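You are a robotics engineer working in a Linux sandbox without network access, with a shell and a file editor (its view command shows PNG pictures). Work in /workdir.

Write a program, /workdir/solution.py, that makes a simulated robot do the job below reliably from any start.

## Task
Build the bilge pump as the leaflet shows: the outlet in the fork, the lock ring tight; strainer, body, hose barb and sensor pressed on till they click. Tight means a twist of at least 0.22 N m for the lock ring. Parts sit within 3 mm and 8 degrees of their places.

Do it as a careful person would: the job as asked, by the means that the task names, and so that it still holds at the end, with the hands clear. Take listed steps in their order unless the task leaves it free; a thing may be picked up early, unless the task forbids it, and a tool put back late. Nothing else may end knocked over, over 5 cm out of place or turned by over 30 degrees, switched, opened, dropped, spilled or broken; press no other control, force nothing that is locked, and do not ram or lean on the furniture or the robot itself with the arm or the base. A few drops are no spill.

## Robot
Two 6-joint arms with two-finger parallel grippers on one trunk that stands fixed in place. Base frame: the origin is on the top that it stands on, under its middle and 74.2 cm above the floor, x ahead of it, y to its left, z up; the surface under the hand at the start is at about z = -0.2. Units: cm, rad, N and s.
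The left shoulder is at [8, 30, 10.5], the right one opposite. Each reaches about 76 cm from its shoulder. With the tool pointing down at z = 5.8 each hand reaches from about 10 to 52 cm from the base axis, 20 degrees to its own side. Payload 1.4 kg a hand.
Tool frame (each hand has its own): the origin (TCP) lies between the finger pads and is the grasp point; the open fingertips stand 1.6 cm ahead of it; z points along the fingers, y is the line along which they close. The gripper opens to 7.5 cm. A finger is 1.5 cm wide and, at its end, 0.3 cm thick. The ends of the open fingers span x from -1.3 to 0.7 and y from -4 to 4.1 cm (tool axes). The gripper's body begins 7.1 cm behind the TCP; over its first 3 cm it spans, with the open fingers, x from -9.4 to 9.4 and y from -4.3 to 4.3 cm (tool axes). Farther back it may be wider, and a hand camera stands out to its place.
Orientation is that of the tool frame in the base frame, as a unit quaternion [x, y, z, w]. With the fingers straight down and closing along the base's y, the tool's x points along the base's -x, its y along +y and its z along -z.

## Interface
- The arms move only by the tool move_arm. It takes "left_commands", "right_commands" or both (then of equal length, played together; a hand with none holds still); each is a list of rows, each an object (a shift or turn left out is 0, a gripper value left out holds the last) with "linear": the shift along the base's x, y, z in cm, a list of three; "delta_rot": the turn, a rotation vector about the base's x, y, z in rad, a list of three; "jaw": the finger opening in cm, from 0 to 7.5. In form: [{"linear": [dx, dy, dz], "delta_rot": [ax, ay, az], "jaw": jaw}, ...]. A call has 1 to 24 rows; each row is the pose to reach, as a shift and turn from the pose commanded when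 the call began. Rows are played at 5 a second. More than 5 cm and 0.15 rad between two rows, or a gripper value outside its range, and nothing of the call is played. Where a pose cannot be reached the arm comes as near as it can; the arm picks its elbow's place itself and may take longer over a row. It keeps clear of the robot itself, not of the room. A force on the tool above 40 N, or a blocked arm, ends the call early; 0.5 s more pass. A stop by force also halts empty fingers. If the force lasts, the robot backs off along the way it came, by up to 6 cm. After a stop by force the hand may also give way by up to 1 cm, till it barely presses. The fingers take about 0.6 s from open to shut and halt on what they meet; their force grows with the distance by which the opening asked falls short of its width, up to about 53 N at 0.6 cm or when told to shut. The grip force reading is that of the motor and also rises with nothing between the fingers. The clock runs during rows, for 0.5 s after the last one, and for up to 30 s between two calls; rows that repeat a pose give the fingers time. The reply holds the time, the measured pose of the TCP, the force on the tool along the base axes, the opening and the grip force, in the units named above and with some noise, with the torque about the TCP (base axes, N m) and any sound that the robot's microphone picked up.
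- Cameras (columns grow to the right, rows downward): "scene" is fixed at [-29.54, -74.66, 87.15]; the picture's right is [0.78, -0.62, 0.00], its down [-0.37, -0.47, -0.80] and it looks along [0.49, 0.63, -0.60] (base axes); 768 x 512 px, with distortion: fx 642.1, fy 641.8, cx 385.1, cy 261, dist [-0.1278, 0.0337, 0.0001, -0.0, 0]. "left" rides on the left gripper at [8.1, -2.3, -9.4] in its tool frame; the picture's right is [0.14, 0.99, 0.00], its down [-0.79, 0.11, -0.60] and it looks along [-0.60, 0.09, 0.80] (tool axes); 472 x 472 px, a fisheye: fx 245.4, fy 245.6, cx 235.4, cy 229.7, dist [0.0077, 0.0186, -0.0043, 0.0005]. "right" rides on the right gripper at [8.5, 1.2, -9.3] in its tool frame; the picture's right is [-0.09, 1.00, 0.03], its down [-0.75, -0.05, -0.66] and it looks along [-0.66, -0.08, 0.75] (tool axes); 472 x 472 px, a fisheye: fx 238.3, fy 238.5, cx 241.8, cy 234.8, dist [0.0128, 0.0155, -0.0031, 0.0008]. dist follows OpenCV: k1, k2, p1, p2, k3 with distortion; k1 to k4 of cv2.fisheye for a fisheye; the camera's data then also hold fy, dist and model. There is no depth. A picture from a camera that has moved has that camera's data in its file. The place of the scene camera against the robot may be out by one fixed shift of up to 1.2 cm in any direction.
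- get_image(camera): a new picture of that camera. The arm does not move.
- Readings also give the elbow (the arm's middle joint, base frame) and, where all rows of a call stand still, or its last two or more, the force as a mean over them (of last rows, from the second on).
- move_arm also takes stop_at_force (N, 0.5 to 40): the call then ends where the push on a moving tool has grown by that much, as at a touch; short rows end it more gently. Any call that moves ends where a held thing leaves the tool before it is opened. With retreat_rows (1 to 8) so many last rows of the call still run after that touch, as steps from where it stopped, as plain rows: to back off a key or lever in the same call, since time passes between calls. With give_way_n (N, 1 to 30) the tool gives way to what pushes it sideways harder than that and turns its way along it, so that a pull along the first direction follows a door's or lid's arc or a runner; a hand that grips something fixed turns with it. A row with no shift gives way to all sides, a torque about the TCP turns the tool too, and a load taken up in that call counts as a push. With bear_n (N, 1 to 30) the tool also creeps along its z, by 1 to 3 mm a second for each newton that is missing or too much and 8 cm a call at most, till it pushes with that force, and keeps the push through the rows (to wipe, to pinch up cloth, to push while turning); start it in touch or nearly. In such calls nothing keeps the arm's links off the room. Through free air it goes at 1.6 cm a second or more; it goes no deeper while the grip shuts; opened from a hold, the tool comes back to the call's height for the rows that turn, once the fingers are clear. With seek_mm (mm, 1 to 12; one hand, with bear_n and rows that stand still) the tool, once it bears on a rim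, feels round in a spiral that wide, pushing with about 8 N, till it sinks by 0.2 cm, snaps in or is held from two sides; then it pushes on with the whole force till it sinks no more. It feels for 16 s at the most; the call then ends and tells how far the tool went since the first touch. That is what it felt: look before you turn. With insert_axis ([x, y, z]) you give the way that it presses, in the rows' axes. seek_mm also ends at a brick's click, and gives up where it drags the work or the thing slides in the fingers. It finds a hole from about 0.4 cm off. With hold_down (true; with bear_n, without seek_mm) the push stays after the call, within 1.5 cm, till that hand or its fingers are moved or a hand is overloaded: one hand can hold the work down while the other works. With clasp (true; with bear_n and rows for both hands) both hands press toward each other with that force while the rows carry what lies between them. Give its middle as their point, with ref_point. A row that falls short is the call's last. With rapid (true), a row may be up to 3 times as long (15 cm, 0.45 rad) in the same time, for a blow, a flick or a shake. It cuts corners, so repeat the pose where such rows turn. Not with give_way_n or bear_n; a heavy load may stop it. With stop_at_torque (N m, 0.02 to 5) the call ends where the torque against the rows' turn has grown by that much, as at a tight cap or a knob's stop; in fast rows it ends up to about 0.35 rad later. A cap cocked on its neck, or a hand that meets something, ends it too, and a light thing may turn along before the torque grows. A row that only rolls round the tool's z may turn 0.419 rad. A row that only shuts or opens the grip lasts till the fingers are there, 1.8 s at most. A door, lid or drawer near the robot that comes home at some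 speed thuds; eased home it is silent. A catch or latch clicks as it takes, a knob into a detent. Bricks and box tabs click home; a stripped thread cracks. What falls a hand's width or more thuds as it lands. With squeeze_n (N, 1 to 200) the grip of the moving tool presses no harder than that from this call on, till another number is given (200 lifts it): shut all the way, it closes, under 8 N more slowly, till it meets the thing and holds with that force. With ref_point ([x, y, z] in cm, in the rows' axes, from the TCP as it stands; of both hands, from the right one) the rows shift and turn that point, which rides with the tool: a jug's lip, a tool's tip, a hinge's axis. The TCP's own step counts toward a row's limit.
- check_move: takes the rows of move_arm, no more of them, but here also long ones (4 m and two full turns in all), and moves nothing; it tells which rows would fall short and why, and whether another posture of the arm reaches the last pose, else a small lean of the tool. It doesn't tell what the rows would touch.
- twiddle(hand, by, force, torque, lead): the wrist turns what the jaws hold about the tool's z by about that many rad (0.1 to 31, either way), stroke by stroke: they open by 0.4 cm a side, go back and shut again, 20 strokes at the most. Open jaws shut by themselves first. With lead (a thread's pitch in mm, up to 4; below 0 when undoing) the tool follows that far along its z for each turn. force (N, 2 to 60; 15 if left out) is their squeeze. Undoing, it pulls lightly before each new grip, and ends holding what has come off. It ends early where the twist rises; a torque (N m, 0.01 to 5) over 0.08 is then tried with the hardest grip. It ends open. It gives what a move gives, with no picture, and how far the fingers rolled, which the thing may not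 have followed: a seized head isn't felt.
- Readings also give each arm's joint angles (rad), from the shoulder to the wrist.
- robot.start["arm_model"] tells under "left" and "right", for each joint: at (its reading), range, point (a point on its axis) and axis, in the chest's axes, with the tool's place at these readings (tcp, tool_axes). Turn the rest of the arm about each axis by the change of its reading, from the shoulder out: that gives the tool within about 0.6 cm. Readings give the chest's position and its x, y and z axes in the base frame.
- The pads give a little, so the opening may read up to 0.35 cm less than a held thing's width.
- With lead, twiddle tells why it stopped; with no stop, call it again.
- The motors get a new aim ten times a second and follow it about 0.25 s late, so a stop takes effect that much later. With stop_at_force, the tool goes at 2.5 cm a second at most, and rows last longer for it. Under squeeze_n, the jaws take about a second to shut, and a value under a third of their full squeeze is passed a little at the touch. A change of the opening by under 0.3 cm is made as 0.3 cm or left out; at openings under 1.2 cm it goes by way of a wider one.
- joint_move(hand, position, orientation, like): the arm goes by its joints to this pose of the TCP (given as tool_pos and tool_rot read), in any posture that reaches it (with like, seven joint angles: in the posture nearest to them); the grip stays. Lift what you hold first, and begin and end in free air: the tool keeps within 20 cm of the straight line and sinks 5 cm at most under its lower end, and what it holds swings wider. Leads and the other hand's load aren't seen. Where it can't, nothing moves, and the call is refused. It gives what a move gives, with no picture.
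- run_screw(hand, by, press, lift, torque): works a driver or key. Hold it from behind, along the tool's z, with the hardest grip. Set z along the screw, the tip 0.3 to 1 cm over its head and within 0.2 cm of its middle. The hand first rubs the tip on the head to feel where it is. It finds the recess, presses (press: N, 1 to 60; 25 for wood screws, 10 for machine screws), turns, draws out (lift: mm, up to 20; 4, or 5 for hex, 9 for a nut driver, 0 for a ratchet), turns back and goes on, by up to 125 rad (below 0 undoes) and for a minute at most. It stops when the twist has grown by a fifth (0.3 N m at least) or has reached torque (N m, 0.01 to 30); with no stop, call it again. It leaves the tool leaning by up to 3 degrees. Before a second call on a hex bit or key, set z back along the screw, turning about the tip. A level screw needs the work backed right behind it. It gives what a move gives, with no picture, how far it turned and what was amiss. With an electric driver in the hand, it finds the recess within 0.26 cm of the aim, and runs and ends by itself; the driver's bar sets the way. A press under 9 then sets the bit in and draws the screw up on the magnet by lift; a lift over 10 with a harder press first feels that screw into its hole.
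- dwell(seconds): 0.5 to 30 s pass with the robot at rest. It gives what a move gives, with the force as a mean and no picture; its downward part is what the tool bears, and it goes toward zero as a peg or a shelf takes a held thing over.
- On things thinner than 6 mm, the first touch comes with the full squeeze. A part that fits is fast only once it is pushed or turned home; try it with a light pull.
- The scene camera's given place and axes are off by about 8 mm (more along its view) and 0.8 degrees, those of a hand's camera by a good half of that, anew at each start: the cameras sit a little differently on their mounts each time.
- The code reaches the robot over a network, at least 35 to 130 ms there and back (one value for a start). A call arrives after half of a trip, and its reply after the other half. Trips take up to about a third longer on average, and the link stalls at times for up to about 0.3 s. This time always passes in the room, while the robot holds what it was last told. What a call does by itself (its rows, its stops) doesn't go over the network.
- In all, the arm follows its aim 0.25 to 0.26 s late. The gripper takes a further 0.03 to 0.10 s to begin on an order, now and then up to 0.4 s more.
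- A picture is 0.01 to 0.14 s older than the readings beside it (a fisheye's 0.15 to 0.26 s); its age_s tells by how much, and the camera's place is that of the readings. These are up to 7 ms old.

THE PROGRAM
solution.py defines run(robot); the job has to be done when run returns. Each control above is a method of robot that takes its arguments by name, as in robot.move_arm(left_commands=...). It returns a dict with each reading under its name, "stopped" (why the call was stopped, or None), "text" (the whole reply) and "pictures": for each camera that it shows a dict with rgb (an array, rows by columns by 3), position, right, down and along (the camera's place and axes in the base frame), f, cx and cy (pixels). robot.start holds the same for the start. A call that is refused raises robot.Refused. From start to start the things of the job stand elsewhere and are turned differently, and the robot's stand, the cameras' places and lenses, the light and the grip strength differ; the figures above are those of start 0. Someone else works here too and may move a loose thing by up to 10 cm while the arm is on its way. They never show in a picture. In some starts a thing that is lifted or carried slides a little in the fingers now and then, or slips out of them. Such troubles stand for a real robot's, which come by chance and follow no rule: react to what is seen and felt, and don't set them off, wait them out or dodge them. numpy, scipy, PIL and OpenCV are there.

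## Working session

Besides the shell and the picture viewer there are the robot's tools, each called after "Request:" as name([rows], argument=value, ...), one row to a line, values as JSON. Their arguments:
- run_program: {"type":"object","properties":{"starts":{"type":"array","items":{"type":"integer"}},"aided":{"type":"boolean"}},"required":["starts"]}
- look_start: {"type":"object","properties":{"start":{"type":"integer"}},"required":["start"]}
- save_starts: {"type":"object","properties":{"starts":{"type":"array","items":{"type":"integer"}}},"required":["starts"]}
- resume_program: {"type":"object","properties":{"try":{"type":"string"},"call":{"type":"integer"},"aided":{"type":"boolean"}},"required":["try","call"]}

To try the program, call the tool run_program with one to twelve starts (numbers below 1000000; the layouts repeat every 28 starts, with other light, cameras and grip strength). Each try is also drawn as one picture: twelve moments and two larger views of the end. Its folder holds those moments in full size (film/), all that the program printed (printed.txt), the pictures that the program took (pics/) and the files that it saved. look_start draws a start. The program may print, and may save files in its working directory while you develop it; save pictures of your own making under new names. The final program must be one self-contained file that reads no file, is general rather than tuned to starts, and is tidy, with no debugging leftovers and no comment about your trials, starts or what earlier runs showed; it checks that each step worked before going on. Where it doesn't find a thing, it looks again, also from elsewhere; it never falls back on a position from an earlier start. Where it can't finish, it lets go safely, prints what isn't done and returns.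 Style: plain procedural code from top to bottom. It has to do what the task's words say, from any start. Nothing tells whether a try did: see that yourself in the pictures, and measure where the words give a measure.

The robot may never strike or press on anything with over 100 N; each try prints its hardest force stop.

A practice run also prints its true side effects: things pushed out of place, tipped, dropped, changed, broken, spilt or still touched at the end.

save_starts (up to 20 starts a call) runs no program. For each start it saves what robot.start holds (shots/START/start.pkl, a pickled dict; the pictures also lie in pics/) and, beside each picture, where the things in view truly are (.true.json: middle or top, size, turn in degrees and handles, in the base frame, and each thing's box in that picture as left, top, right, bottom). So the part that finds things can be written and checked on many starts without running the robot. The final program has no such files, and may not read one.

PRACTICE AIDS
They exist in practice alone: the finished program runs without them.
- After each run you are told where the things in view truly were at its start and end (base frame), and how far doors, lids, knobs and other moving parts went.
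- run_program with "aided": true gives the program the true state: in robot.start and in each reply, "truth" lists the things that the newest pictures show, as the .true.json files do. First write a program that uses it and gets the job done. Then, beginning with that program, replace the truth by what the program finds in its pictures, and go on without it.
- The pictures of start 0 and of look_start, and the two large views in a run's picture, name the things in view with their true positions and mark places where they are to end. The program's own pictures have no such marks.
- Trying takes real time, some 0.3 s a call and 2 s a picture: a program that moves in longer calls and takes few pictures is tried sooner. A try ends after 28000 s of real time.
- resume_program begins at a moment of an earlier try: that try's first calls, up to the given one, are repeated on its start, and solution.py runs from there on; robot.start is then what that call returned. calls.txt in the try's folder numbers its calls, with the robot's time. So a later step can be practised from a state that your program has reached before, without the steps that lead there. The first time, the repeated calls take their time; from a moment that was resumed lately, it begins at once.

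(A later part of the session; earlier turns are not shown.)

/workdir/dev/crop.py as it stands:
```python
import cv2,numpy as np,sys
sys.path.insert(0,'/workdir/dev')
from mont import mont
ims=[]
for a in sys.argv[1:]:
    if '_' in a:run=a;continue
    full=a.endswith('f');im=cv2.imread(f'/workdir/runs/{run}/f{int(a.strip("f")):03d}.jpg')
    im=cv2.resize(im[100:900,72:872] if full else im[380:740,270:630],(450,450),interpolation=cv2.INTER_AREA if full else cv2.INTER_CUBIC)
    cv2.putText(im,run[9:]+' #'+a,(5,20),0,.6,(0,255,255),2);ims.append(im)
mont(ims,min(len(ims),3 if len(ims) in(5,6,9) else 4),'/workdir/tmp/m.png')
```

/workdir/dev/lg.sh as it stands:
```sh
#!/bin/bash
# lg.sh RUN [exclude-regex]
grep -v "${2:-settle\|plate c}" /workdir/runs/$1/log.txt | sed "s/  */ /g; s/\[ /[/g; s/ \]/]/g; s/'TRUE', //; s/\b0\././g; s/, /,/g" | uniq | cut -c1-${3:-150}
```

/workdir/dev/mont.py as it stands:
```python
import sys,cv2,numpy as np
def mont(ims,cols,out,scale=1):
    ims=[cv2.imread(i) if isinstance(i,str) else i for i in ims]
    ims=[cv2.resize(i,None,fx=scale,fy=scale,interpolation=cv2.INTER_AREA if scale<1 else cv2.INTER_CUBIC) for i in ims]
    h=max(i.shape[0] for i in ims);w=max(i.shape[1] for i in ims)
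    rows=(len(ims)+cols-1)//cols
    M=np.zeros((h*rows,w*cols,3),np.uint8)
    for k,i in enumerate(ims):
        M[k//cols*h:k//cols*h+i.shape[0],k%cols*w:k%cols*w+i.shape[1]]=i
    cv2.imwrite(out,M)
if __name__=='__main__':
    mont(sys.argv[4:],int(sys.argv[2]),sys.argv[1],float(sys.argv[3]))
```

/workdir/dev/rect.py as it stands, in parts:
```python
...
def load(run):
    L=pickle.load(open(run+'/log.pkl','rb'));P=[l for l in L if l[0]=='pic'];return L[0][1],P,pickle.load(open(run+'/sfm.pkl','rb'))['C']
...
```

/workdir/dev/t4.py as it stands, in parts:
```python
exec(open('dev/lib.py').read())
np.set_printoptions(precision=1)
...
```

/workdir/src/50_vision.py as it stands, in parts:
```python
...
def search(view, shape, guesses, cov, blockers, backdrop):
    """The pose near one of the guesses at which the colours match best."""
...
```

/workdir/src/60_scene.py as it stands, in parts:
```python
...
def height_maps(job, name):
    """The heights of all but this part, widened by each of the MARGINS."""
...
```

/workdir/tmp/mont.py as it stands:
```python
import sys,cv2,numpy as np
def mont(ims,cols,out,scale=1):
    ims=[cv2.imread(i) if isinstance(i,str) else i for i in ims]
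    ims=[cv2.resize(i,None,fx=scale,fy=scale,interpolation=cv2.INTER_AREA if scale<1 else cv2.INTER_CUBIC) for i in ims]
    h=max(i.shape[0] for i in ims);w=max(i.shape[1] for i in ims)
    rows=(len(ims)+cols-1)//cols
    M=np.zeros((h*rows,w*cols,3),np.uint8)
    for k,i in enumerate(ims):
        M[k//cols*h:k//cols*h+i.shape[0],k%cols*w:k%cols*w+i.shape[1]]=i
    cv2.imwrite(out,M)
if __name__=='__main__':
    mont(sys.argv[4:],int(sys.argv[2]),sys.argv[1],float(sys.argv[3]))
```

Request:
run_program(starts=[12,13,14,15,16,17,19,21], aided=true)

```text
start 12: the program ran to its end; ended at 276 s after 258 calls; force stops 0; side effects: none; picture: runs/026_start12/film.png
truly, at the start (base frame, cm): impeller middle [14.7, 11.5, 0.4], turned -78.0 degrees; seal ring middle [14.9, 28.8, -0.5], turned -94.0 degrees; motor cartridge middle [11.6, 3.0, 2.2], turned 25.0 degrees; non-return insert middle [32.9, -17.5, 0.3], turned -89.0 degrees; strainer base middle [20.1, -9.7, 0.4], turned 84.0 degrees; pump body middle [29.2, 18.1, 2.0], turned 50.0 degrees; lock ring middle [48.9, -20.7, 0.2], turned -138.0 degrees; hose barb middle [15.0, -21.4, 0.6], turned -135.0 degrees; water level sensor middle [23.9, -19.1, 0.9], turned -135.0 degrees; red plug middle [27.3, -40.1, 0.0], turned -45.0 degrees; leaflet middle [54.1, 11.7, 13.1], turned -78.0 degrees; red plug middle [34.2, -48.3, 0.0], turned -77.0 degrees; red lead middle [21.1, -47.4, -0.5]; blue plug middle [30.6, -55.2, 0.0], turned -126.0 degrees
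truly, at the end (base frame, cm): seal ring middle [14.9, 28.8, -0.5], turned -94.0 degrees; motor cartridge middle [11.6, 3.0, 2.2], turned 25.0 degrees; non-return insert middle [32.9, -17.5, 0.3], turned -89.0 degrees; strainer base middle [26.2, 4.8, 1.0], turned 90.0 degrees; pump body middle [26.3, 2.8, 3.4], turned -85.0 degrees; lock ring middle [48.9, -20.7, 0.2], turned -138.0 degrees; hose barb middle [15.0, -21.4, 0.6], turned -135.0 degrees; water level sensor middle [23.9, -19.1, 0.9], turned -135.0 degrees; red plug middle [27.3, -40.1, 0.0], turned -45.0 degrees; red lead middle [21.1, -47.4, -0.5]; red plug middle [34.2, -48.3, 0.0], turned -77.0 degrees; blue plug middle [30.6, -55.2, 0.0], turned -126.0 degrees; leaflet middle [54.1, 11.7, 13.1], turned -78.0 degrees
The seal ring: the arm fell short
The seal ring: the arm fell short
The seal ring: the arm fell short
The seal ring: the arm fell short
The seal ring: the arm fell short
The seal ring: there is no way to take it
The seal ring: there is no way to take it
The seal ring: there is no way to take it
The seal ring: there is no way to take it
The seal ring: there is no way to take it
The seal ring: there is no way to take it
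The seal ring: there is no way to take it
Stopped: the seal ring could not be fitted
Not fitted: seal ring, cartridge, lock ring, insert, hose barb, sensor

start 13: the program ran to its end; ended at 629 s after 528 calls; force stops 0; side effects: none; picture: runs/026_start13/film.png
truly, at the start (base frame, cm): impeller middle [41.4, -24.2, 1.0], turned -147.0 degrees; seal ring middle [21.7, -14.9, 0.0], turned 102.0 degrees; motor cartridge middle [26.6, -25.1, 2.9], turned 103.0 degrees; non-return insert middle [18.7, 8.0, 0.9], turned 22.0 degrees; strainer base middle [26.0, 28.1, 1.0], turned 30.0 degrees; pump body middle [38.8, 15.7, 2.7], turned 132.0 degrees; lock ring middle [46.9, 3.7, 0.7], turned 95.0 degrees; hose barb middle [23.6, -2.5, 1.2], turned -166.0 degrees; water level sensor middle [12.1, 1.8, 1.5], turned 1.0 degrees; red plug middle [41.9, -37.6, 0.5], turned -120.0 degrees; red lead middle [31.9, -41.9, 0.0]; red plug middle [42.6, -47.4, 0.5], turned -78.0 degrees; blue plug middle [40.3, -59.3, 0.5], turned -66.0 degrees; leaflet middle [66.3, -2.1, 12.5], turned -78.0 degrees
truly, at the end (base frame, cm): motor cartridge middle [33.7, 4.5, 8.6], turned -41.0 degrees; strainer base middle [33.6, 4.5, 1.6], turned -54.0 degrees; pump body middle [33.8, 2.4, 4.2], turned -85.0 degrees; lock ring middle [33.6, 4.5, 7.2], turned 77.0 degrees; hose barb middle [34.1, -1.1, 7.2], turned -143.0 degrees; water level sensor middle [34.9, -8.0, 2.1], turned 96.0 degrees; red lead middle [31.9, -41.9, 0.0]; red plug middle [41.9, -37.6, 0.5], turned -120.0 degrees; red plug middle [42.6, -47.4, 0.5], turned -78.0 degrees; blue plug middle [40.3, -59.3, 0.5], turned -66.0 degrees
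The pump is built.

start 14: the program ran to its end; ended at 810 s after 633 calls; force stops 0; side effects: none; picture: runs/026_start14/film.png
truly, at the start (base frame, cm): impeller middle [47.3, 1.1, 0.8], turned -66.0 degrees; seal ring middle [43.3, -5.4, -0.1], turned -132.0 degrees; motor cartridge middle [21.6, -14.9, 2.6], turned 135.0 degrees; non-return insert middle [52.7, -11.8, 0.7], turned -41.0 degrees; strainer base middle [36.1, -12.0, 0.8], turned -97.0 degrees; pump body middle [48.0, 36.5, 2.4], turned 22.0 degrees; lock ring middle [46.0, 13.2, 0.6], turned -91.0 degrees; hose barb middle [25.8, 3.4, 1.0], turned -147.0 degrees; water level sensor middle [26.1, 16.7, 1.3], turned 175.0 degrees; red plug middle [34.3, -29.3, 0.4], turned -101.0 degrees; red plug middle [38.7, -38.0, 0.4], turned -84.0 degrees; red lead middle [26.0, -34.1, -0.1]; blue plug middle [34.0, -52.5, 0.4], turned -70.0 degrees; leaflet middle [68.0, 12.9, 13.4], turned -89.0 degrees
truly, at the end (base frame, cm): motor cartridge middle [35.7, 13.6, 7.9], turned 178.0 degrees; non-return insert middle [35.5, 8.3, 5.9], turned -26.0 degrees; strainer base middle [35.7, 13.6, 1.4], turned -98.0 degrees; pump body middle [35.6, 11.6, 3.8], turned -92.0 degrees; lock ring middle [35.7, 13.6, 6.6], turned 173.0 degrees; hose barb middle [25.8, 3.4, 1.0], turned -147.0 degrees; water level sensor middle [26.1, 16.7, 1.3], turned 175.0 degrees; red lead middle [26.0, -34.1, -0.1]; red plug middle [34.3, -29.3, 0.4], turned -101.0 degrees; red plug middle [38.7, -38.0, 0.4], turned -84.0 degrees; blue plug middle [34.0, -52.5, 0.4], turned -70.0 degrees
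The hose barb: it is no longer where it was
The hose barb: it is no longer where it was
The hose barb: it is no longer where it was
The hose barb: it is no longer where it was
The hose barb: it is no longer where it was
The hose barb: it is no longer where it was
The hose barb: it is no longer where it was
The hose barb: it is no longer where it was
The hose barb: it is no longer where it was
The hose barb: it is no longer where it was
The hose barb: it is no longer where it was
The hose barb: it is no longer where it was
Stopped: the hose barb could not be fitted
Not fitted: hose barb, sensor

start 15: the program ran to its end; ended at 1078 s after 837 calls; force stops 0; side effects: none; picture: runs/026_start15/film.png
truly, at the start (base frame, cm): impeller middle [21.5, -10.7, 0.4], turned 27.0 degrees; seal ring middle [41.3, 11.7, -0.5], turned -157.0 degrees; motor cartridge middle [44.1, -2.8, 2.2], turned -105.0 degrees; non-return insert middle [13.6, -19.9, 0.3], turned -57.0 degrees; strainer base middle [23.1, -25.1, 0.4], turned 178.0 degrees; pump body middle [39.7, 24.6, 2.1], turned -91.0 degrees; lock ring middle [30.5, -17.5, 0.1], turned -169.0 degrees; hose barb middle [42.5, -18.0, 0.6], turned -129.0 degrees; water level sensor middle [18.8, 22.3, 0.9], turned -160.0 degrees; red plug middle [36.0, -38.7, 0.0], turned -141.0 degrees; red lead middle [26.2, -40.3, -0.5]; red plug middle [31.9, -54.4, 0.0], turned -161.0 degrees; blue plug middle [30.2, -59.7, -0.1], turned -73.0 degrees; leaflet middle [63.0, -2.4, 13.0], turned -94.0 degrees
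truly, at the end (base frame, cm): impeller middle [31.6, 2.8, 1.8], turned 27.0 degrees; motor cartridge middle [19.7, -7.6, 6.3], turned -4.0 degrees; non-return insert middle [13.6, -19.9, 0.3], turned -57.0 degrees; strainer base middle [31.7, 2.8, 1.0], turned -107.0 degrees; pump body middle [21.4, -8.7, 2.1], turned -35.0 degrees; lock ring middle [19.8, -7.6, 5.5], turned -164.0 degrees; hose barb middle [42.5, -18.0, 0.6], turned -129.0 degrees; water level sensor middle [18.8, 22.3, 0.9], turned -160.0 degrees; red lead middle [26.2, -40.3, -0.5]; red plug middle [36.0, -38.7, 0.0], turned -141.0 degrees; red plug middle [31.9, -54.4, 0.0], turned -161.0 degrees; blue plug middle [30.2, -59.7, -0.1], turned -73.0 degrees
The lock ring: it is no longer where it was
The lock ring: it does not go in
The lock ring: it is no longer where it was
The lock ring: there is no way to take it
The lock ring: it is no longer where it was
The lock ring: the arm fell short
The lock ring: the arm fell short
The lock ring: it is no longer where it was
The lock ring: it is no longer where it was
The lock ring: it does not go in
The lock ring: it is no longer where it was
The lock ring: it is no longer where it was
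Stopped: the lock ring could not be fitted
Not fitted: lock ring, insert, hose barb, sensor

start 16: the program ran to its end; ended at 700 s after 598 calls; force stops 12, the hardest at 56 N; side effects: none; picture: runs/026_start16/film.png
truly, at the start (base frame, cm): impeller middle [36.9, -9.6, 0.5], turned -4.0 degrees; seal ring middle [44.3, 28.6, -0.5], turned 138.0 degrees; motor cartridge middle [12.3, -12.0, 2.3], turned 38.0 degrees; non-return insert middle [48.8, 1.5, 0.4], turned -53.0 degrees; strainer base middle [31.1, 33.5, 0.5], turned 169.0 degrees; pump body middle [14.6, 7.5, 2.1], turned 171.0 degrees; lock ring middle [47.7, 12.4, 0.2], turned 89.0 degrees; hose barb middle [30.7, -22.9, 0.6], turned -23.0 degrees; water level sensor middle [47.9, -15.9, 0.9], turned -119.0 degrees; red plug middle [35.9, -34.4, 0.0], turned -73.0 degrees; red plug middle [35.9, -39.7, 0.0], turned -44.0 degrees; blue plug middle [38.0, -45.7, 0.0], turned -75.0 degrees; red lead middle [26.5, -41.6, -0.5]; leaflet middle [67.7, 7.3, 12.3], turned -90.0 degrees
truly, at the end (base frame, cm): motor cartridge middle [34.0, 13.3, 7.8], turned 111.0 degrees; non-return insert middle [34.0, 7.8, 5.7], turned -97.0 degrees; strainer base middle [34.0, 13.3, 1.1], turned 79.0 degrees; pump body middle [34.0, 11.2, 3.5], turned -91.0 degrees; lock ring middle [34.1, 13.3, 6.5], turned 15.0 degrees; hose barb middle [30.7, -22.9, 0.6], turned -23.0 degrees; water level sensor middle [47.9, -15.9, 0.9], turned -119.0 degrees; red lead middle [26.5, -41.6, -0.5]; red plug middle [35.9, -34.4, 0.0], turned -73.0 degrees; red plug middle [35.9, -39.7, 0.0], turned -44.0 degrees; blue plug middle [38.0, -45.7, 0.0], turned -75.0 degrees
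The seal ring: it is no longer where it was
The seal ring: it is no longer where it was
The insert: it is not held as it should be
The hose barb: stopped in row 2 (right hand): the force on the tool passed its limit at 42 N (the readings are from after the stop); the commanded pose is now the measured one
The hose barb: stopped in row 2 (right hand): the force on the tool passed its limit at 51 N (the readings are from after the stop); the commanded pose is now the measured one
The hose barb: stopped in row 2 (right hand): the force on the tool passed its limit at 46 N (the readings are from after the stop); the commanded pose is now the measured one
The hose barb: stopped in row 1 (right hand): the force on the tool passed its limit at 43 N (the readings are from after the stop); the commanded pose is now the measured one
The hose barb: stopped in row 2 (right hand): the force on the tool passed its limit at 47 N (the readings are from after the stop); the commanded pose is now the measured one
The hose barb: stopped in row 2 (right hand): the force on the tool passed its limit at 47 N (the readings are from after the stop); the commanded pose is now the measured one
The hose barb: stopped in row 2 (right hand): the force on the tool passed its limit at 46 N (the readings are from after the stop); the commanded pose is now the measured one
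The hose barb: stopped in row 2 (right hand): the force on the tool passed its limit at 56 N (the readings are from after the stop); the commanded pose is now the measured one
The hose barb: stopped in row 1 (right hand): the force on the tool passed its limit at 53 N (the readings are from after the stop); the commanded pose is now the measured one
The hose barb: stopped in row 2 (right hand): the force on the tool passed its limit at 44 N (the readings are from after the stop); the commanded pose is now the measured one
The hose barb: stopped in row 2 (right hand): the force on the tool passed its limit at 46 N (the readings are from after the stop); the commanded pose is now the measured one
The hose barb: stopped in row 2 (right hand): the force on the tool passed its limit at 45 N (the readings are from after the stop); the commanded pose is now the measured one
Stopped: the hose barb could not be fitted
Not fitted: hose barb, sensor

start 17: the program ran to its end; ended at 1107 s after 801 calls; force stops 3, the hardest at 45 N; side effects: none; picture: runs/026_start17/film.png
truly, at the start (base frame, cm): impeller middle [26.6, -1.3, 0.3], turned -133.0 degrees; seal ring middle [46.8, 2.4, -0.6], turned -94.0 degrees; motor cartridge middle [21.7, 5.6, 2.2], turned -23.0 degrees; non-return insert middle [41.7, 8.1, 0.2], turned -166.0 degrees; strainer base middle [24.3, -19.3, 0.3], turned -82.0 degrees; pump body middle [40.0, 28.1, 2.0], turned -162.0 degrees; lock ring middle [21.0, 27.9, 0.1], turned -179.0 degrees; hose barb middle [15.3, -4.0, 0.5], turned -132.0 degrees; water level sensor middle [45.8, 20.0, 0.8], turned 26.0 degrees; red plug middle [42.9, -31.2, -0.1], turned -93.0 degrees; red plug middle [39.4, -39.0, -0.1],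 turned -67.0 degrees; red lead middle [30.8, -36.2, -0.6]; blue plug middle [38.3, -48.0, -0.1], turned -55.0 degrees; leaflet middle [63.7, 18.8, 11.4], turned -85.0 degrees
truly, at the end (base frame, cm): impeller middle [34.4, 11.8, 1.7], turned -111.0 degrees; motor cartridge middle [31.4, 23.5, 1.8], turned 26.0 degrees; non-return insert middle [41.7, 8.1, 0.2], turned -166.0 degrees; strainer base middle [34.5, 11.8, 0.9], turned -61.0 degrees; pump body middle [30.7, 28.6, 1.3], turned 29.0 degrees; lock ring middle [30.8, 24.6, 1.9], turned -151.0 degrees; hose barb middle [15.3, -4.0, 0.5], turned -132.0 degrees; water level sensor middle [45.8, 20.0, 0.8], turned 26.0 degrees; red lead middle [30.8, -36.2, -0.6]; red plug middle [39.4, -39.0, -0.1], turned -67.0 degrees; red plug middle [42.9, -31.2, -0.1], turned -93.0 degrees; blue plug middle [38.3, -48.0, -0.1], turned -55.0 degrees; leaflet middle [63.7, 18.8, 11.4], turned -85.0 degrees
left hand): the force on the tool passed its limit at 42 N (the readings are from after the stop); the commanded pose is now the measured one
The lock ring: it is no longer where it was
Freeing the left hand: it is not held as it should be
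Freeing the left hand: it is not held as it should be
Freeing the left hand: it is not held as it should be
The lock ring: it is no longer where it was
Freeing the left hand: it is not held as it should be
Freeing the left hand: it is not held as it should be
Freeing the left hand: it is not held as it should be
The lock ring: it is no longer where it was
Freeing the left hand: it is not held as it should be
Freeing the left hand: it is not held as it should be
Freeing the left hand: it is not held as it should be
The lock ring: it is no longer where it was
Freeing the left hand: it is not held as it should be
Freeing the left hand: it is not held as it should be
Freeing the left hand: it is not held as it should be
The lock ring: it is no longer where it was
Freeing the left hand: it is not held as it should be
Freeing the left hand: it is not held as it should be
Freeing the left hand: it is not held as it should be
The lock ring: it is no longer where it was
Freeing the left hand: it is not held as it should be
Freeing the left hand: it is not held as it should be
Freeing the left hand: it is not held as it should be
The lock ring: it is no longer where it was
Freeing the left hand: it is not held as it should be
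Freeing the left hand: it is not held as it should be
Freeing the left hand: it is not held as it should be
The lock ring: it is no longer where it was
Freeing the left hand: it is not held as it should be
Freeing the left hand: it is not held as it should be
Freeing the left hand: it is not held as it should be
The lock ring: it is no longer where it was
Freeing the left hand: it is not held as it should be
Freeing the left hand: it is not held as it should be
Freeing the left hand: it is not held as it should be
The lock ring: it is no longer where it was
Freeing the left hand: it is not held as it should be
Freeing the left hand: it is not held as it should be
Freeing the left hand: it is not held as it should be
The lock ring: it is no longer where it was
Freeing the left hand: it is not held as it should be
Freeing the left hand: it is not held as it should be
Freeing the left hand: it is not held as it should be
Stopped: the lock ring could not be fitted
Not fitted: lock ring, insert, hose barb, sensor

start 19: the program ran to its end; ended at 712 s after 570 calls; force stops 0; side effects: none; picture: runs/026_start19/film.png
truly, at the start (base frame, cm): impeller middle [17.4, -5.9, 1.1], turned 27.0 degrees; seal ring middle [14.7, 22.8, 0.1], turned 25.0 degrees; motor cartridge middle [28.4, -18.3, 2.9], turned -130.0 degrees; non-return insert middle [42.3, -26.1, 1.0], turned -36.0 degrees; strainer base middle [34.2, 19.7, 1.1], turned -155.0 degrees; pump body middle [23.8, 7.6, 2.7], turned -59.0 degrees; lock ring middle [53.2, 5.7, 0.8], turned -173.0 degrees; hose barb middle [25.3, -5.4, 1.2], turned 70.0 degrees; water level sensor middle [52.0, -17.1, 1.5], turned 43.0 degrees; red plug middle [39.2, -35.6, 0.6], turned -125.0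 degrees; red lead middle [26.3, -39.3, 0.1]; red plug middle [33.9, -47.6, 0.6], turned -91.0 degrees; blue plug middle [30.4, -55.1, 0.6], turned -145.0 degrees; leaflet middle [68.9, -0.7, 13.4], turned -92.0 degrees
truly, at the end (base frame, cm): motor cartridge middle [36.1, 4.6, 8.1], turned -98.0 degrees; strainer base middle [36.1, 4.6, 1.6], turned 146.0 degrees; pump body middle [36.0, 2.6, 4.0], turned -92.0 degrees; lock ring middle [36.1, 4.6, 6.8], turned -147.0 degrees; hose barb middle [35.9, -0.7, 6.9], turned -172.0 degrees; water level sensor middle [35.8, -7.2, 2.1], turned -91.0 degrees; red lead middle [26.3, -39.3, 0.1]; red plug middle [39.2, -35.6, 0.6], turned -125.0 degrees; red plug middle [33.9, -47.6, 0.6], turned -91.0 degrees; blue plug middle [30.4, -55.1, 0.6], turned -145.0 degrees
The strainer: it has moved
The insert: the fingers did not close on it
The pump is built.

start 21: the program ran to its end; ended at 655 s after 538 calls; force stops 0; side effects: none; picture: runs/026_start21/film.png
truly, at the start (base frame, cm): impeller middle [8.8, 9.7, 1.2], turned 0.0 degrees; seal ring middle [37.0, -13.2, 0.2], turned 176.0 degrees; motor cartridge middle [14.3, 4.6, 2.9], turned -99.0 degrees; non-return insert middle [0.6, -15.4, 1.1], turned -157.0 degrees; strainer base middle [25.3, 32.3, 1.2], turned -95.0 degrees; pump body middle [21.3, 19.9, 2.7], turned -91.0 degrees; lock ring middle [44.9, -21.8, 0.9], turned -2.0 degrees; hose barb middle [21.0, -16.4, 1.3], turned 163.0 degrees; water level sensor middle [27.7, -20.6, 1.6], turned -170.0 degrees; red plug middle [28.0, -32.6, 0.7], turned -63.0 degrees; red plug middle [36.1, -51.2, 0.7], turned -98.0 degrees; leaflet middle [55.4, 8.9, 13.6], turned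 -84.0 degrees; red lead middle [22.1, -44.4, 0.2]; blue plug middle [35.5, -58.5, 0.7], turned -61.0 degrees
truly, at the end (base frame, cm): motor cartridge middle [24.5, 6.4, 8.1], turned -136.0 degrees; strainer base middle [24.6, 6.5, 1.7], turned 165.0 degrees; pump body middle [24.8, 4.5, 4.1], turned -84.0 degrees; lock ring middle [24.6, 6.5, 6.8], turned 111.0 degrees; hose barb middle [25.1, 1.3, 6.9], turned 33.0 degrees; water level sensor middle [25.9, -5.1, 2.2], turned -84.0 degrees; red plug middle [28.0, -32.6, 0.7], turned -63.0 degrees; red lead middle [22.1, -44.4, 0.2]; red plug middle [36.1, -51.2, 0.7], turned -98.0 degrees; blue plug middle [35.5, -58.5, 0.7], turned -61.0 degrees; leaflet middle [55.4, 8.9, 13.6], turned -84.0 degrees
The lock ring: it is no longer where it was
The insert: the fingers did not close on it
The pump is built.
```

```bash
cd /workdir; dev/lg.sh 026_start15 'settle\|plate c\|find\|turn' 160 | sed -n '/===== lock/,$p' | head -40; echo; dev/lg.sh 026_start17 'settle\|plate c\|find\|turn' 160 | sed -n '/===== lock/,$p' | head -40
```

```text
243 ===== lock ring left 2.261 [31.673 -16.807 -.436] None
251 #36 part lock ring c0.04 e0.07 n257 [-1.03 -.12 -.464] -.316 .003
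251 #37 part lock ring c0.04 e0.10 n250 [-1.6 -.735 -.282] -.921 .284
251 SETBACK lock ring it is no longer where it was
257 CHECKPOINT 240 lock ring cpu 31
257 ===== lock ring left 2.29 [26.954 -19.126 -.638] None
261 #38 part lock ring c0.66 e0.80 n251 [-.379 -.224 -.001] -.036 .008
264 #39 part lock ring c0.65 e0.75 n276 [-.058 .058 -.077] -.086 .002
271 gripped lock ring 5.6 5.698 50.0 ([25.3,-19.7,.1],[-.8,1.1],-168.0,0)
275 #40 held lock ring c0.74 e0.76 n243 [-. -.041 -.008 .001 .002 .001] 5.6 
275 offset [-.134 -.25 6.72] ([31.4,2.9,13.0],[12.0,14.0],177.0,1)
276 #42 held lock ring c0.77 e0.80 n243 [.001 -.039 -.009 .003 .001 .001] 5.6 
276 offset [-.056 -.172 5.625] ([31.4,2.8,11.9],[10.9,12.9],177.0,1)
283 gap [.001 -.072 5.411] -.9 ([31.7,2.7,11.6],[10.6,12.6],178.0,1)
284 gap [-.057 .067 4.738] .6 ([31.6,2.9,11.0],[10.0,11.9],177.0,0)
285 gap [-.044 .07 3.866] .5 ([31.6,2.9,10.2],[9.2,11.1],178.0,0)
286 gap [-.053 .03 3.036] .0 ([31.6,2.8,9.3],[8.4,10.3],177.0,0)
287 gap [-.04 .03 2.368] 1.0 ([31.6,2.8,8.6],[7.7,9.6],177.0,0)
288 gap [-.03 .02 2.018] 2.1 ([31.6,2.8,8.3],[7.3,9.2],177.0,0)
289 gap [-.02 .04 1.579] 1.4 ([31.6,2.8,7.8],[6.8,8.8],177.0,0)
290 gap [-.036 -.03 1.149] 1.4 ([31.6,2.8,7.4],[6.4,8.4],177.0,0)
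291 gap [.043 -.077 .811] 2.3 ([31.7,2.8,7.0],[6.0,8.0],177.0,1)
292 gap [-.018 -.044 .651] 6.6 ([31.6,2.8,6.9],[5.9,7.9],178.0,0)
292 stir 1.3
294 gap [-.014 -.014 .642] 4.0 ([31.6,2.8,6.9],[5.9,7.9],178.0,0)
294 stir 2
297 gap [-.042 -.014 .575] 4.2 ([31.6,2.8,6.9],[5.9,7.8],179.0,0)
297 stir 2.6
299 gap [-.024 -.051 .63] 3.5 ([31.6,2.8,6.9],[5.9,7.9],177.0,0)
299 stir 3.1
301 gap [-.048 -.006 .541] 4.2 ([31.7,2.8,6.9],[5.9,7.8],180.0,0)
301 stir 3.5
303 gap [-.028 -.097 .638] 1.1 ([31.6,2.8,6.9],[5.9,7.9],175.0,0)
305 >> [('heard','pop')]
305 #44 held lock ring c0.58 e0.64 n244 [.007 -.048 .002 -.012 .001 .001] 5.6 
305 offset [-.498 -.381 5.345] ([31.3,3.1,11.6],[10.6,12.6],177.0,1)
311 gap [-.082 .175 4.833] -.6 ([31.7,2.9,11.0],[9.9,12.1],177.0,2)
312 gap [-.225 .45 3.48] -.2 ([31.6,3.2,9.7],[8.6,10.8],178.0,2)
313 gap [-.269 .462 2.155] -1.8 ([31.5,3.2,8.4],[7.3,9.4],177.0,2)
315 gap [-.356 .532 1.737] 4.9 ([31.4,3.3,8.0],[6.9,9.1],178.0,1)

268 ===== lock ring left .72 [19.968 28.48 -.545] None
272 #38 part lock ring c0.70 e0.80 n205 [-.043 -.323 -.152] .047 .004
275 #39 part lock ring c0.69 e0.76 n243 [-.043 -.011 .023] .071 .004
280 gripped lock ring 5.63 5.697 59.4 ([21.0,27.9,.1],[-.9,1.0],-179.0,0)
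285 #40 held lock ring c0.87 e0.79 n247 [.043 .046 -.098 .006 -.007 -.] 5.63 
285 offset [-.082 .04 6.582] ([34.5,11.9,12.8],[11.8,13.7],83.0,1)
287 #42 held lock ring c0.87 e0.78 n247 [.039 .045 -.093 .006 -.007 -.] 5.63 
287 offset [.027 .163 5.97] ([34.6,11.8,12.1],[11.1,13.1],83.0,0)
291 gap [.045 -.009 5.237] -2.0 ([34.5,11.8,11.4],[10.3,12.5],83.0,2)
292 gap [.123 -.025 4.592] 1.2 ([34.6,11.8,10.7],[9.6,11.7],83.0,1)
294 gap [.092 -.054 3.685] .4 ([34.6,11.8,9.8],[8.8,10.8],83.0,1)
295 gap [.082 -.044 2.853] .5 ([34.5,11.8,8.9],[7.9,9.9],83.0,1)
296 gap [.056 -.032 2.086] .6 ([34.5,11.7,8.2],[7.2,9.2],83.0,1)
297 gap [.093 -.041 1.675] -.1 ([34.6,11.7,7.8],[6.8,8.8],83.0,0)
298 gap [.03 -.024 1.199] 2.7 ([34.5,11.8,7.4],[6.4,8.3],83.0,0)
299 gap [.039 -.02 1.16] 5.7 ([34.5,11.8,7.4],[6.4,8.3],83.0,0)
299 stir 1.3
302 gap [.017 -.016 1.162] 3.8 ([34.5,11.7,7.3],[6.4,8.3],83.0,0)
302 stir 2
304 gap [.036 -.061 .827] 1.7 ([34.5,11.8,6.9],[5.9,7.9],82.0,1)
305 gap [.042 -.018 .763] 3.8 ([34.5,11.8,6.9],[5.9,7.8],82.0,0)
305 stir 1.3
307 gap [.028 .001 .71] 2.9 ([34.5,11.8,6.8],[5.9,7.8],81.0,0)
307 stir 2
309 gap [.074 .027 .701] 3.1 ([34.5,11.8,6.8],[5.9,7.8],82.0,0)
309 stir 2.6
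312 gap [.015 -.016 .7] 1.6 ([34.5,11.8,6.9],[5.9,7.8],81.0,0)
312 stir 3.1
314 gap [.055 .028 .72] 6.5 ([34.5,11.8,6.9],[5.9,7.8],83.0,0)
314 stir 3.5
316 gap [.097 .065 .719] 2.6 ([34.5,11.8,6.8],[5.9,7.8],80.0,0)
318 >> [('heard','pop')]
318 #44 held lock ring c0.49 e0.45 n258 [-.176 -.062 .122 -.006 .002 -.] 5.63 
318 offset [.054 -.015 5.394] ([34.4,11.6,11.2],[10.2,12.3],81.0,1)
325 gap [-.071 -.055 4.526] -3.6 ([34.5,11.6,10.4],[9.3,11.4],81.0,2)
327 gap [.18 -.156 3.44] .0 ([34.6,11.6,9.2],[8.1,10.2],81.0,1)
328 gap [.03 -.094 2.248] .0 ([34.5,11.6,8.0],[7.0,9.1],81.0,2)
329 gap [-.032 -.094 2.123] 4.7 ([34.4,11.7,8.0],[6.8,9.1],81.0,2)
329 stir 1.3
331 gap [.007 -.073 2.026] 1.1 ([34.4,11.6,8.0],[6.9,9.1],81.0,2)
```

```bash
cd /workdir && cat > dev/stats.py <<'E'
import sys,glob,re,numpy as np,collections as C
np.set_printoptions(suppress=True,linewidth=200,precision=2,legacy='1.25')
D=C.defaultdict(lambda:C.defaultdict(list))
vec=lambda l:np.array(re.search(r'\[([^\]]*)\]',l).group(1).split(),float)
for pat in sys.argv[1:]:
  for f in sorted(glob.glob(f'/workdir/runs/{pat}*/log.txt')):
    name=None;gap=None
    for l in open(f):
        m=re.search(r'CHECKPOINT \d+ (.*) cpu',l)
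        if m:name=m.group(1);n=0
        w=l.split()
        if len(w)<3 or 'NONE' in l:continue
        if w[1]=='gap':gap=vec(l)[2]
        if w[1]=='offset':n+=1
        if w[1]=='stir' and w[2]=='1.3':D[name]['stir'].append(gap)
        if "'snap'" in l:D[name]['presnap'].append(gap)
        if w[2]=='seated':D[name]['seated'].append(np.r_[vec(l)[:3],np.hypot(*vec(l)[3:5]),[float(x) for x in re.search(r' c(\S+) e(\S+) n',l).groups()]]);D[name]['last'].append(gap);D[name]['tries'].append(n-1)
        if w[2]=='part' and float(re.search(r' e(\S+) n',l).group(1))>.55:D[name]['above'].append(float(w[-2]))
        if w[2]=='held':D[name]['held'].append([float(x) for x in re.search(r' c(\S+) e(\S+) n',l).groups()])
        if w[1]=='gripped':x=re.findall(r'[\d.]+',l);D[name]['jaw'].append(float(x[1])-float(x[2]))
for n,d in D.items():
    print('==',n,'above %.2f+-%.2f'%(np.median(d['above']),np.std(np.clip(d['above'],-.5,.5))),'jaw',np.quantile(d['jaw'] or [0],[0,.5,1]),'held min',np.min(d['held'] or [0],0),'tries',''.join(map(str,d['tries'])))
    if d['seated']:print('   seated',np.median(d['seated'],0),np.min(d['seated'],0),np.max(d['seated'],0))
    print('  ',*[k+' '+str(np.sort(d[k]) if len(d[k])<14 else np.quantile(d[k],np.linspace(0,1,13))).replace('0.','.') for k in('stir','presnap','last') if d[k]])
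E
python3 dev/stats.py 023 025 026
```

```text
== strainer above 0.01+-0.12 jaw [-0.19 -0.08 -0.03] held min [0.59 0.66] tries 11121111111
   seated [-0.    0.   -0.01  0.01  0.72  0.81] [-0.14 -0.09 -0.08  0.    0.65  0.76] [0.06 0.02 0.11 0.02 0.77 0.86]
   stir [.3  .5  .52 .52] presnap [-.17 -.16 -.16 -.16 -.12 -.1  -.08 -.04 -.04  .03  .21] last [-.07 -.04 -.03  .02  .03  .06  .07  .07  .08  .12  .15]
== impeller above -0.21+-0.08 jaw [-0.14 -0.09 -0.05] held min [0.54 0.54] tries 11111212211
   seated [ 0.04  0.03 -0.07  0.01  0.76  0.64] [-0.01 -0.04 -0.23  0.    0.27  0.55] [ 0.1   0.13 -0.01  0.05  0.92  0.76]
   stir [1.42 1.57 1.58] last [-.26 -.21 -.18 -.14 -.13 -.12 -.12 -.11 -.09 -.05 -.03]
== body above -0.06+-0.07 jaw [-0.22 -0.1  -0.03] held min [0.52 0.49] tries 11111111111
   seated [-0.04 -0.02  0.04  0.01  0.85  0.76] [-0.16 -0.15 -0.01  0.    0.73  0.64] [0.05 0.02 0.1  0.01 0.93 0.8 ]
   stir [.81 .83 .83 .9  .92 .92 .93 .98 1.06] presnap [-.31 -.23 -.2  -.2  -.15 -.15 -.14 -.07 -.07 -.06  .01] last [-.18 -.18 -.1  -.09 -.04 -.02  .01  .01  .02  .05  .18]
== seal ring above 0.02+-0.06 jaw [-0.14 -0.07 -0.02] held min [0.76 0.73] tries 1111111111
   seated [ 0.    0.06 -0.04  0.04  0.89  0.89] [-0.06 -0.1  -0.19  0.02  0.76  0.78] [0.12 0.09 0.25 0.09 0.96 0.94]
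   last [.29 .3  .34 .34 .34 .38 .38 .42 .43 .44]
== cartridge above -0.01+-0.13 jaw [-0.1  -0.07 -0.03] held min [0.55 0.68] tries 1111111112
   seated [-0.01 -0.15 -0.01  0.03  0.8   0.74] [-0.12 -0.23 -0.27  0.01  0.67  0.66] [ 0.16 -0.02  0.08  0.05  0.91  0.84]
   stir [.22 .3  .3  1.68 1.71 1.75] last [-.08 -.06 -.02 -.01 -.    .    .01  .06  .07  .14]
== lock ring above -0.06+-0.14 jaw [-0.1  -0.04  0.02] held min [-0.01  0.02] tries 11121111
   seated [0.   0.   0.12 0.01 0.84 0.8 ] [-0.04 -0.04  0.05  0.01  0.77  0.76] [0.03 0.08 0.17 0.01 0.89 0.84]
   stir [.65 .76 1.16 1.18 1.45 1.6  1.69 1.74 1.75 1.78 2.08 2.17 2.25] last [.48 .5  .57 .59 .62 .63 .64 .65]
== insert above -0.05+-0.16 jaw [-0.26  0.67  0.85] held min [0. 0.] tries 111311121
   seated [ 0.01 -0.01 -0.08  0.    0.86  0.8 ] [-0.07 -0.05 -0.26  0.    0.    0.3 ] [0.07 0.33 0.42 0.03 0.91 0.84]
   stir [.31] last [-.04 -.03 -.03 -.02  .01  .09  .13  .15  .16]
== hose barb above 0.19+-0.17 jaw [-0.3  -0.2  -0.13] held min [0.47 0.52] tries 1111
   seated [ 0.04 -0.08  0.06  0.01  0.81  0.69] [ 0.01 -0.12 -0.03  0.01  0.63  0.6 ] [ 0.12 -0.06  0.09  0.01  0.88  0.73]
   stir [1.15 1.17 1.23] presnap [-.26 -.19 -.14 -.03] last [-.02  .01  .04  .07]
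== sensor above -0.03+-0.10 jaw [-0.06 -0.04 -0.01] held min [0.37 0.62] tries 1111
   seated [-0.   -0.01 -0.03  0.01  0.84  0.76] [-0.03 -0.16 -0.04  0.01  0.71  0.71] [0.01 0.03 0.11 0.04 0.89 0.79]
   presnap [-.17 -.15 -.11  .02] last [-.03 -.02  .03  .03]
```

```bash
cd /workdir && X='settle\|plate c\|turn'; dev/lg.sh 026_start14 "$X" 160 | sed -n '/===== hose/,$p' | head -18; echo; dev/lg.sh 026_start16 "$X\|find\|gap\|offs" 140 | sed -n '/===== seal/,/gripped/p;/===== insert/,$p' | head -40; echo; for s in 19 21; do dev/lg.sh 026_start$s "$X" 160 | sed -n '/===== insert/,/gripped/p'; done
```

```text
441 ===== hose barb right 3.116 [27.506 4.613 1.509] (array([15.728,-.105]),.3000000000000001)
445 #52 part hose barb c0.60 e0.47 n128 [-.054 .18 -.101] -.008 1.665
445 #53 part hose barb c0.56 e0.42 n119 [-.267 .045 -.141] .107 1.438
445 find hose barb [25.6 3.8 -.2] 0 .115 [(.41,.28,160)]
445 find hose barb [25.6 3.8 -.2] 1.78 .286 [(.61,.47,126)]
445 find hose barb [12.4 44.6 -.2] 0 .195 [(.41,.48,43)]
445 find hose barb [12.4 44.6 -.2] 1.78 .185 [(.49,.38,43)]
445 find hose barb [54. -5.8 -.2] 0 .059 [(.25,.24,58)]
445 find hose barb [54. -5.8 -.2] 1.78 .219 [(.57,.39,61)]
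445 find hose barb [52.8 13.4 -.2] 0 .057 [(.15,.37,30)]
445 find hose barb [52.8 13.4 -.2] 1.78 .0 [(-.0,.16,19)]
445 find hose barb [52.8 9. -.2] 0 .068 [(.22,.36,36)]
445 find hose barb [52.8 9. -.2] 1.78 .097 [(.35,.28,42)]
445 SETBACK hose barb it is no longer where it was
448 CHECKPOINT 397 hose barb cpu 37
448 ===== hose barb right 2.843 [27.446 4.787 1.416] (array([15.467,.046]),.1500000000000003)
455 #54 part hose barb c0.68 e0.35 n118 [.272 .221 -.052] .081 1.576
455 #55 part hose barb c0.58 e0.37 n116 [-.152 -.065 -.02] .136 1.431

187 ===== seal ring left .561 [43.069 28.496 -.598] None
190 #24 part seal ring c0.08 e0.15 n171 [-.536 1.295 .043] -.107 .003
190 #25 part seal ring c0.09 e0.19 n164 [.422 .825 -.162] -1.129 .363
190 SETBACK seal ring it is no longer where it was
192 CHECKPOINT 159 seal ring cpu 20
192 ===== seal ring left .613 [46.411 31.845 -.401] None
195 #26 part seal ring c0.09 e0.14 n172 [-.654 -1.228 -.063] -.038 .012
195 #27 part seal ring c0.09 e0.16 n165 [-.727 -.49 -.57] -.965 .193
195 SETBACK seal ring it is no longer where it was
197 CHECKPOINT 164 seal ring cpu 21
197 ===== seal ring left .666 [48.697 33.9 -.311] None
200 #28 part seal ring c0.67 e0.89 n169 [-.016 .037 -.111] -.012 .02
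202 #29 part seal ring c0.55 e0.84 n174 [.039 .035 .103] .077 .026
207 gripped seal ring .32 .439 56.3 ([50.2,33.8,-.5],[-.8,-.2],141.0,0)
414 ===== insert left .931 [47.496 1.404 -.734] None
418 #49 part insert c0.92 e0.79 n72 [.052 .126 .068] -.039 .001
420 #50 part insert c0.88 e0.80 n81 [.01 .028 -.016] -.056 .002
428 gripped insert .9 1.137 34.2 ([48.8,1.5,.4],[-.8,1.5],-53.0,0)
432 #51 held insert c0.00 e0.00 n0 [. . . -. -. .] .9 
432 SETBACK insert it is not held as it should be
436 #52 held insert c0.72 e0.70 n55 [.049 -.023 -.06 .001 -.001 -.001] .9 
446 CHECKPOINT 366 insert cpu 31
446 ===== insert left .421 [20. -4.6 -.628] None
448 #53 part insert c0.87 e0.77 n63 [-.199 -.018 -.064] -.065 .0
451 #54 part insert c0.90 e0.77 n67 [.005 -.04 -.031] -.099 .001
460 gripped insert .99 1.137 7.0 ([21.0,-4.5,.4],[-.8,1.6],-83.0,1)
464 #55 held insert c0.88 e0.72 n34 [-.028 .008 .056 -. -. -.] .99 
465 #57 held insert c0.86 e0.60 n34 [-.058 .022 .062 -. -. .001] .99 
474 #59 seated insert c0.91 e0.72 n55 [-.013 -.009 -.075 .001 -.012 -.] ([34.0,7.8,5.7],[4.5,6.9],-97.0,0)
476 CHECKPOINT 395 hose barb cpu 34
476 unreachable [19.637 10.921 3.553] [1.17 .202 2.171 -.107 1.395 -.018] right hand would fall short: row 7,8,9,10,11,12,13,14 (row 7: the 
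476 unreachable [21.637 3.321 3.553] [1.002 -.002 2.401 -.105 1.273 -.136] right hand would fall short: row 10 (row 10: the arm would meet t
476 unreachable [19.871 11.004 3.553] [1.051 .316 1.976 .163 .955 -.529] right hand would fall short: row 7,8,9,10,11,12,13,14 (row 7: the a
476 ===== hose barb right 4.539 [27.868 -22.187 1.24] (array([15.2 ,-.272]),.42000000000000004)
487 #60 part hose barb c0.93 e0.82 n157 [-.284 .288 .462] .291 1.78
490 #61 part hose barb c0.94 e0.82 n157 [.048 .027 -.074] .196 1.778
499 >> [('stopped','stopped in row 2 (right hand): the force on the tool passed its limit at 42 N (the readings are from after the stop); th
499 SETBACK hose barb stopped in row 2 (right hand): the force on the tool passed its limit at 42 N (the readings are from after the stop); 
499 >> [('stops so far','1,the hardest at 42 N')]
501 >> [('stops so far','1,the hardest at 42 N')]

364 ===== insert right 2.087 [42.358 -26.103 -.118] None
381 #44 part insert c0.87 e0.83 n56 [-.47 .273 .056] .063 .001
383 #45 part insert c0.87 e0.81 n63 [.097 .055 .048] .111 .001
391 gripped insert 1.89 1.09 6.3 ([42.3,-26.1,1.0],[-.2,2.1],-34.0,0)
397 ===== insert right 2.13 [41.984 -25.774 -.014] None
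402 #46 part insert c0.85 e0.82 n64 [-.15 -.056 -.049] .062 .002
404 #47 part insert c0.86 e0.80 n69 [.069 .023 .031] .093 .001
414 gripped insert .98 1.09 6.8 ([42.3,-26.0,1.0],[-.2,2.1],-34.0,0)
468 ===== insert left .72 [.889 -15.429 -.253] None
474 #47 part insert c0.91 e0.83 n60 [-.034 .031 .175] .064 .001
477 #48 part insert c0.91 e0.79 n74 [.142 .095 .131] .194 .002
489 gripped insert 1.86 1.082 6.0 ([.5,-15.3,1.1],[-.1,2.2],-162.0,0)
499 ===== insert left 1.009 [.997 -15.303 .052] None
504 #49 part insert c0.90 e0.76 n63 [-.259 -.016 -.147] .048 .002
507 #50 part insert c0.86 e0.79 n68 [.177 .035 .073] .12 .002
514 gripped insert .96 1.082 5.8 ([.5,-15.5,1.1],[.0,2.2],-162.0,0)
```

```bash
cd /workdir && python3 dev/crop.py 026_start14 52 54 026_start16 51f 61f 026_start19 45 026_start21 48; grep unreach runs/026_*/log.txt | cut -c1-330 | head -3; dev/lg.sh 026_start16 xxx | sed -n '/#61/,/SETB/p' | cut -c1-100;  dev/lg.sh 026_start19 xxx | sed -n '/#45/,/gripped/p' | cut -c1-100
```

```text
runs/026_start12/log.txt:115 unreachable [14.313 11.787  2.044] [ 1.177 -0.017  2.275  0.852  1.534 -0.084] left hand would fall short: row 4, 5, 6, 7, 8, 9, 10, 11, 12, 13, 14 (row 4: the arm would meet the other arm; short by 2.5 cm and 0.122 rad; another posture of the arm reaches the last pose)
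runs/026_start12/log.txt:115 unreachable [14.342 11.811  2.044] [ 1.037 -0.04   2.299  0.852  1.534  0.561] left hand would fall short: row 4, 5, 6, 7, 8, 9, 10, 11, 12, 13, 14 (row 4: the arm would meet the other arm; short by 1.2 cm and 0.035 rad; no clear posture reaches the last pose from here; it does with the tool turned b
runs/026_start12/log.txt:151 unreachable [27.675 17.201  4.088] [0.413 0.089 2.079 0.942 1.534 0.826] left hand would fall short: row 14 (row 14: the arm would meet the other arm; short by 1.5 cm and 0.0 rad; no clear posture reaches the last pose from here; it does with the tool turned by [-0.244, -0.105, 0.0] rad about the bas
490 #61 part hose barb c0.94 e0.82 n157 [.048 .027 -.074] .196 1.778
496 settle [.301 4.241 -1.213]
497 settle [.298 5.268 -1.203]
499 >> [('stopped','stopped in row 2 (right hand): the force on the tool passed its limit at 42 N (t
499 SETBACK hose barb stopped in row 2 (right hand): the force on the tool passed its limit at 42 N 
383 #45 part insert c0.87 e0.81 n63 [.097 .055 .048] .111 .001
387 settle [.009 .217 -.026]
388 settle [.054 .204 -.109]
388 settle [.087 -.134 -.11]
389 settle [.064 -.09 -.069]
391 gripped insert 1.89 1.09 6.3 ([42.3,-26.1,1.0],[-.2,2.1],-34.0,0)
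```

View /workdir/tmp/m.png

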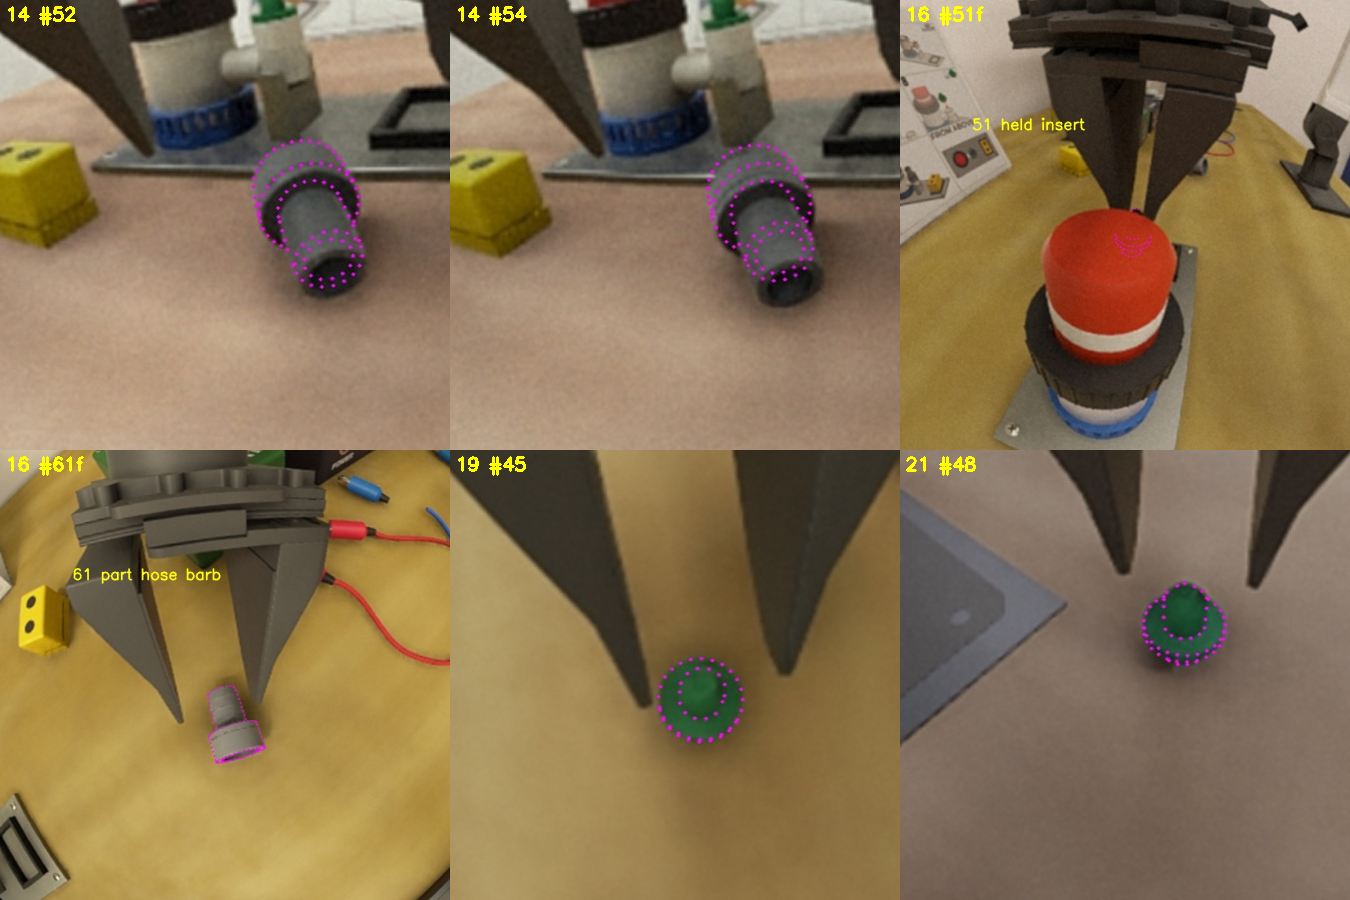

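```bash
cd /workdir && dev/lg.sh 026_start12 'settle\|plate c\|turn\|find\|CHECK\|other arm' 260 | sed -n '/===== seal/,$p' | sed 's/out of reach,approached as far as the arm can//' | head -14; cat > dev/t5.py <<'E'
exec(open('dev/lib.py').read())
ims=[]
for r in sys.argv[1:]:
    f=min(glob.glob(f'runs/{r}/ck*.pkl'),key=lambda f:int(f.split('ck')[-1][:-4]));job=SimpleNamespace(**pickle.load(open(f,'rb'))[0])
    H=height_maps(job,None);im=np.dstack([job.bare*90,np.sqrt((H[0]-job.estimate[2]).clip(0,13))*70,job.clutter*20]).astype(np.uint8)[::-1,::-1].copy();cv2.putText(im,r,(5,200),0,.5,(255,255,255));ims.append(im)
mont(ims,4,'tmp/m.png')
E
python3 dev/t5.py 026_start{12,13,14,15,16,17,19,21}; ls runs/026_start16/pics | head -20 | tr '\n' ' '
```

```text
202 ===== seal ring left 2.411 [14.207 29.065 -.46] None
214 >> [('left hand ',"row 13 (row 13: the arm would meet the robot's body; short by .4 cm and .07 rad)")]
214 SETBACK seal ring the arm fell short
219 unreachable [16.024 27.676 1.229] [-.172 -.293 2.6 .963 1.446 .653] left hand would fall short: row 2,3,4,5,6,7,8,9,10,11,12,13,14 (row 2: the arm would meet the robot's body; short by .6 cm and .14 rad; another posture of the arm reaches the last pose)
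219 ===== seal ring left 4.406 [14.207 29.065 -.46] None
225 >> [('left hand ',"row 4 (row 4: the arm would meet the robot's body; short by .5 cm and .105 rad)")]
225 SETBACK seal ring the arm fell short
226 unreachable [14.842 26.887 1.187] [.166 -.485 2.66 .945 1.546 .474] left hand would fall short: row 1,2,3,4,5,6,7,8,9,10,11,12,13,14 (row 1: the arm would meet the robot's body; short by .6 cm and .122 rad; another posture of the arm reaches the last pose)
226 ===== seal ring left 7.078 [14.207 29.065 -.46] None
232 >> [('left hand ',"row 2 (row 2: the arm would meet the robot's body; short by .3 cm and .052 rad)")]
232 SETBACK seal ring the arm fell short
234 unreachable [16.024 27.676 1.229] [-.172 -.294 2.6 .962 1.445 .651] left hand would fall short: row 2,5,6 (row 2: the arm would meet the robot's body; short by .3 cm and .07 rad; another posture of the arm reaches the last pose)
234 unreachable [16.469 29.355 1.238] [.572 -.347 2.631 .963 1.661 -.685] left hand would fall short: row 1,2,3,4,5,6,7,8,9,10,11,12,13,14 (row 1: the arm would meet the robot's body; short by 1.1 cm and .279 rad; another posture of the arm reaches the last po
234 ===== seal ring left 10.027 [14.207 29.065 -.46] None
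000_left.json 000_left.png 000_right.json 000_right.png 000_scene.json 000_scene.png 002_left.json 002_left.png 004_left.json 004_left.png 007_left.json 007_left.png 009_left.json 009_left.png 012_left.json 012_left.png 014_left.json 014_left.png 017_left.json 017_left.png 
```

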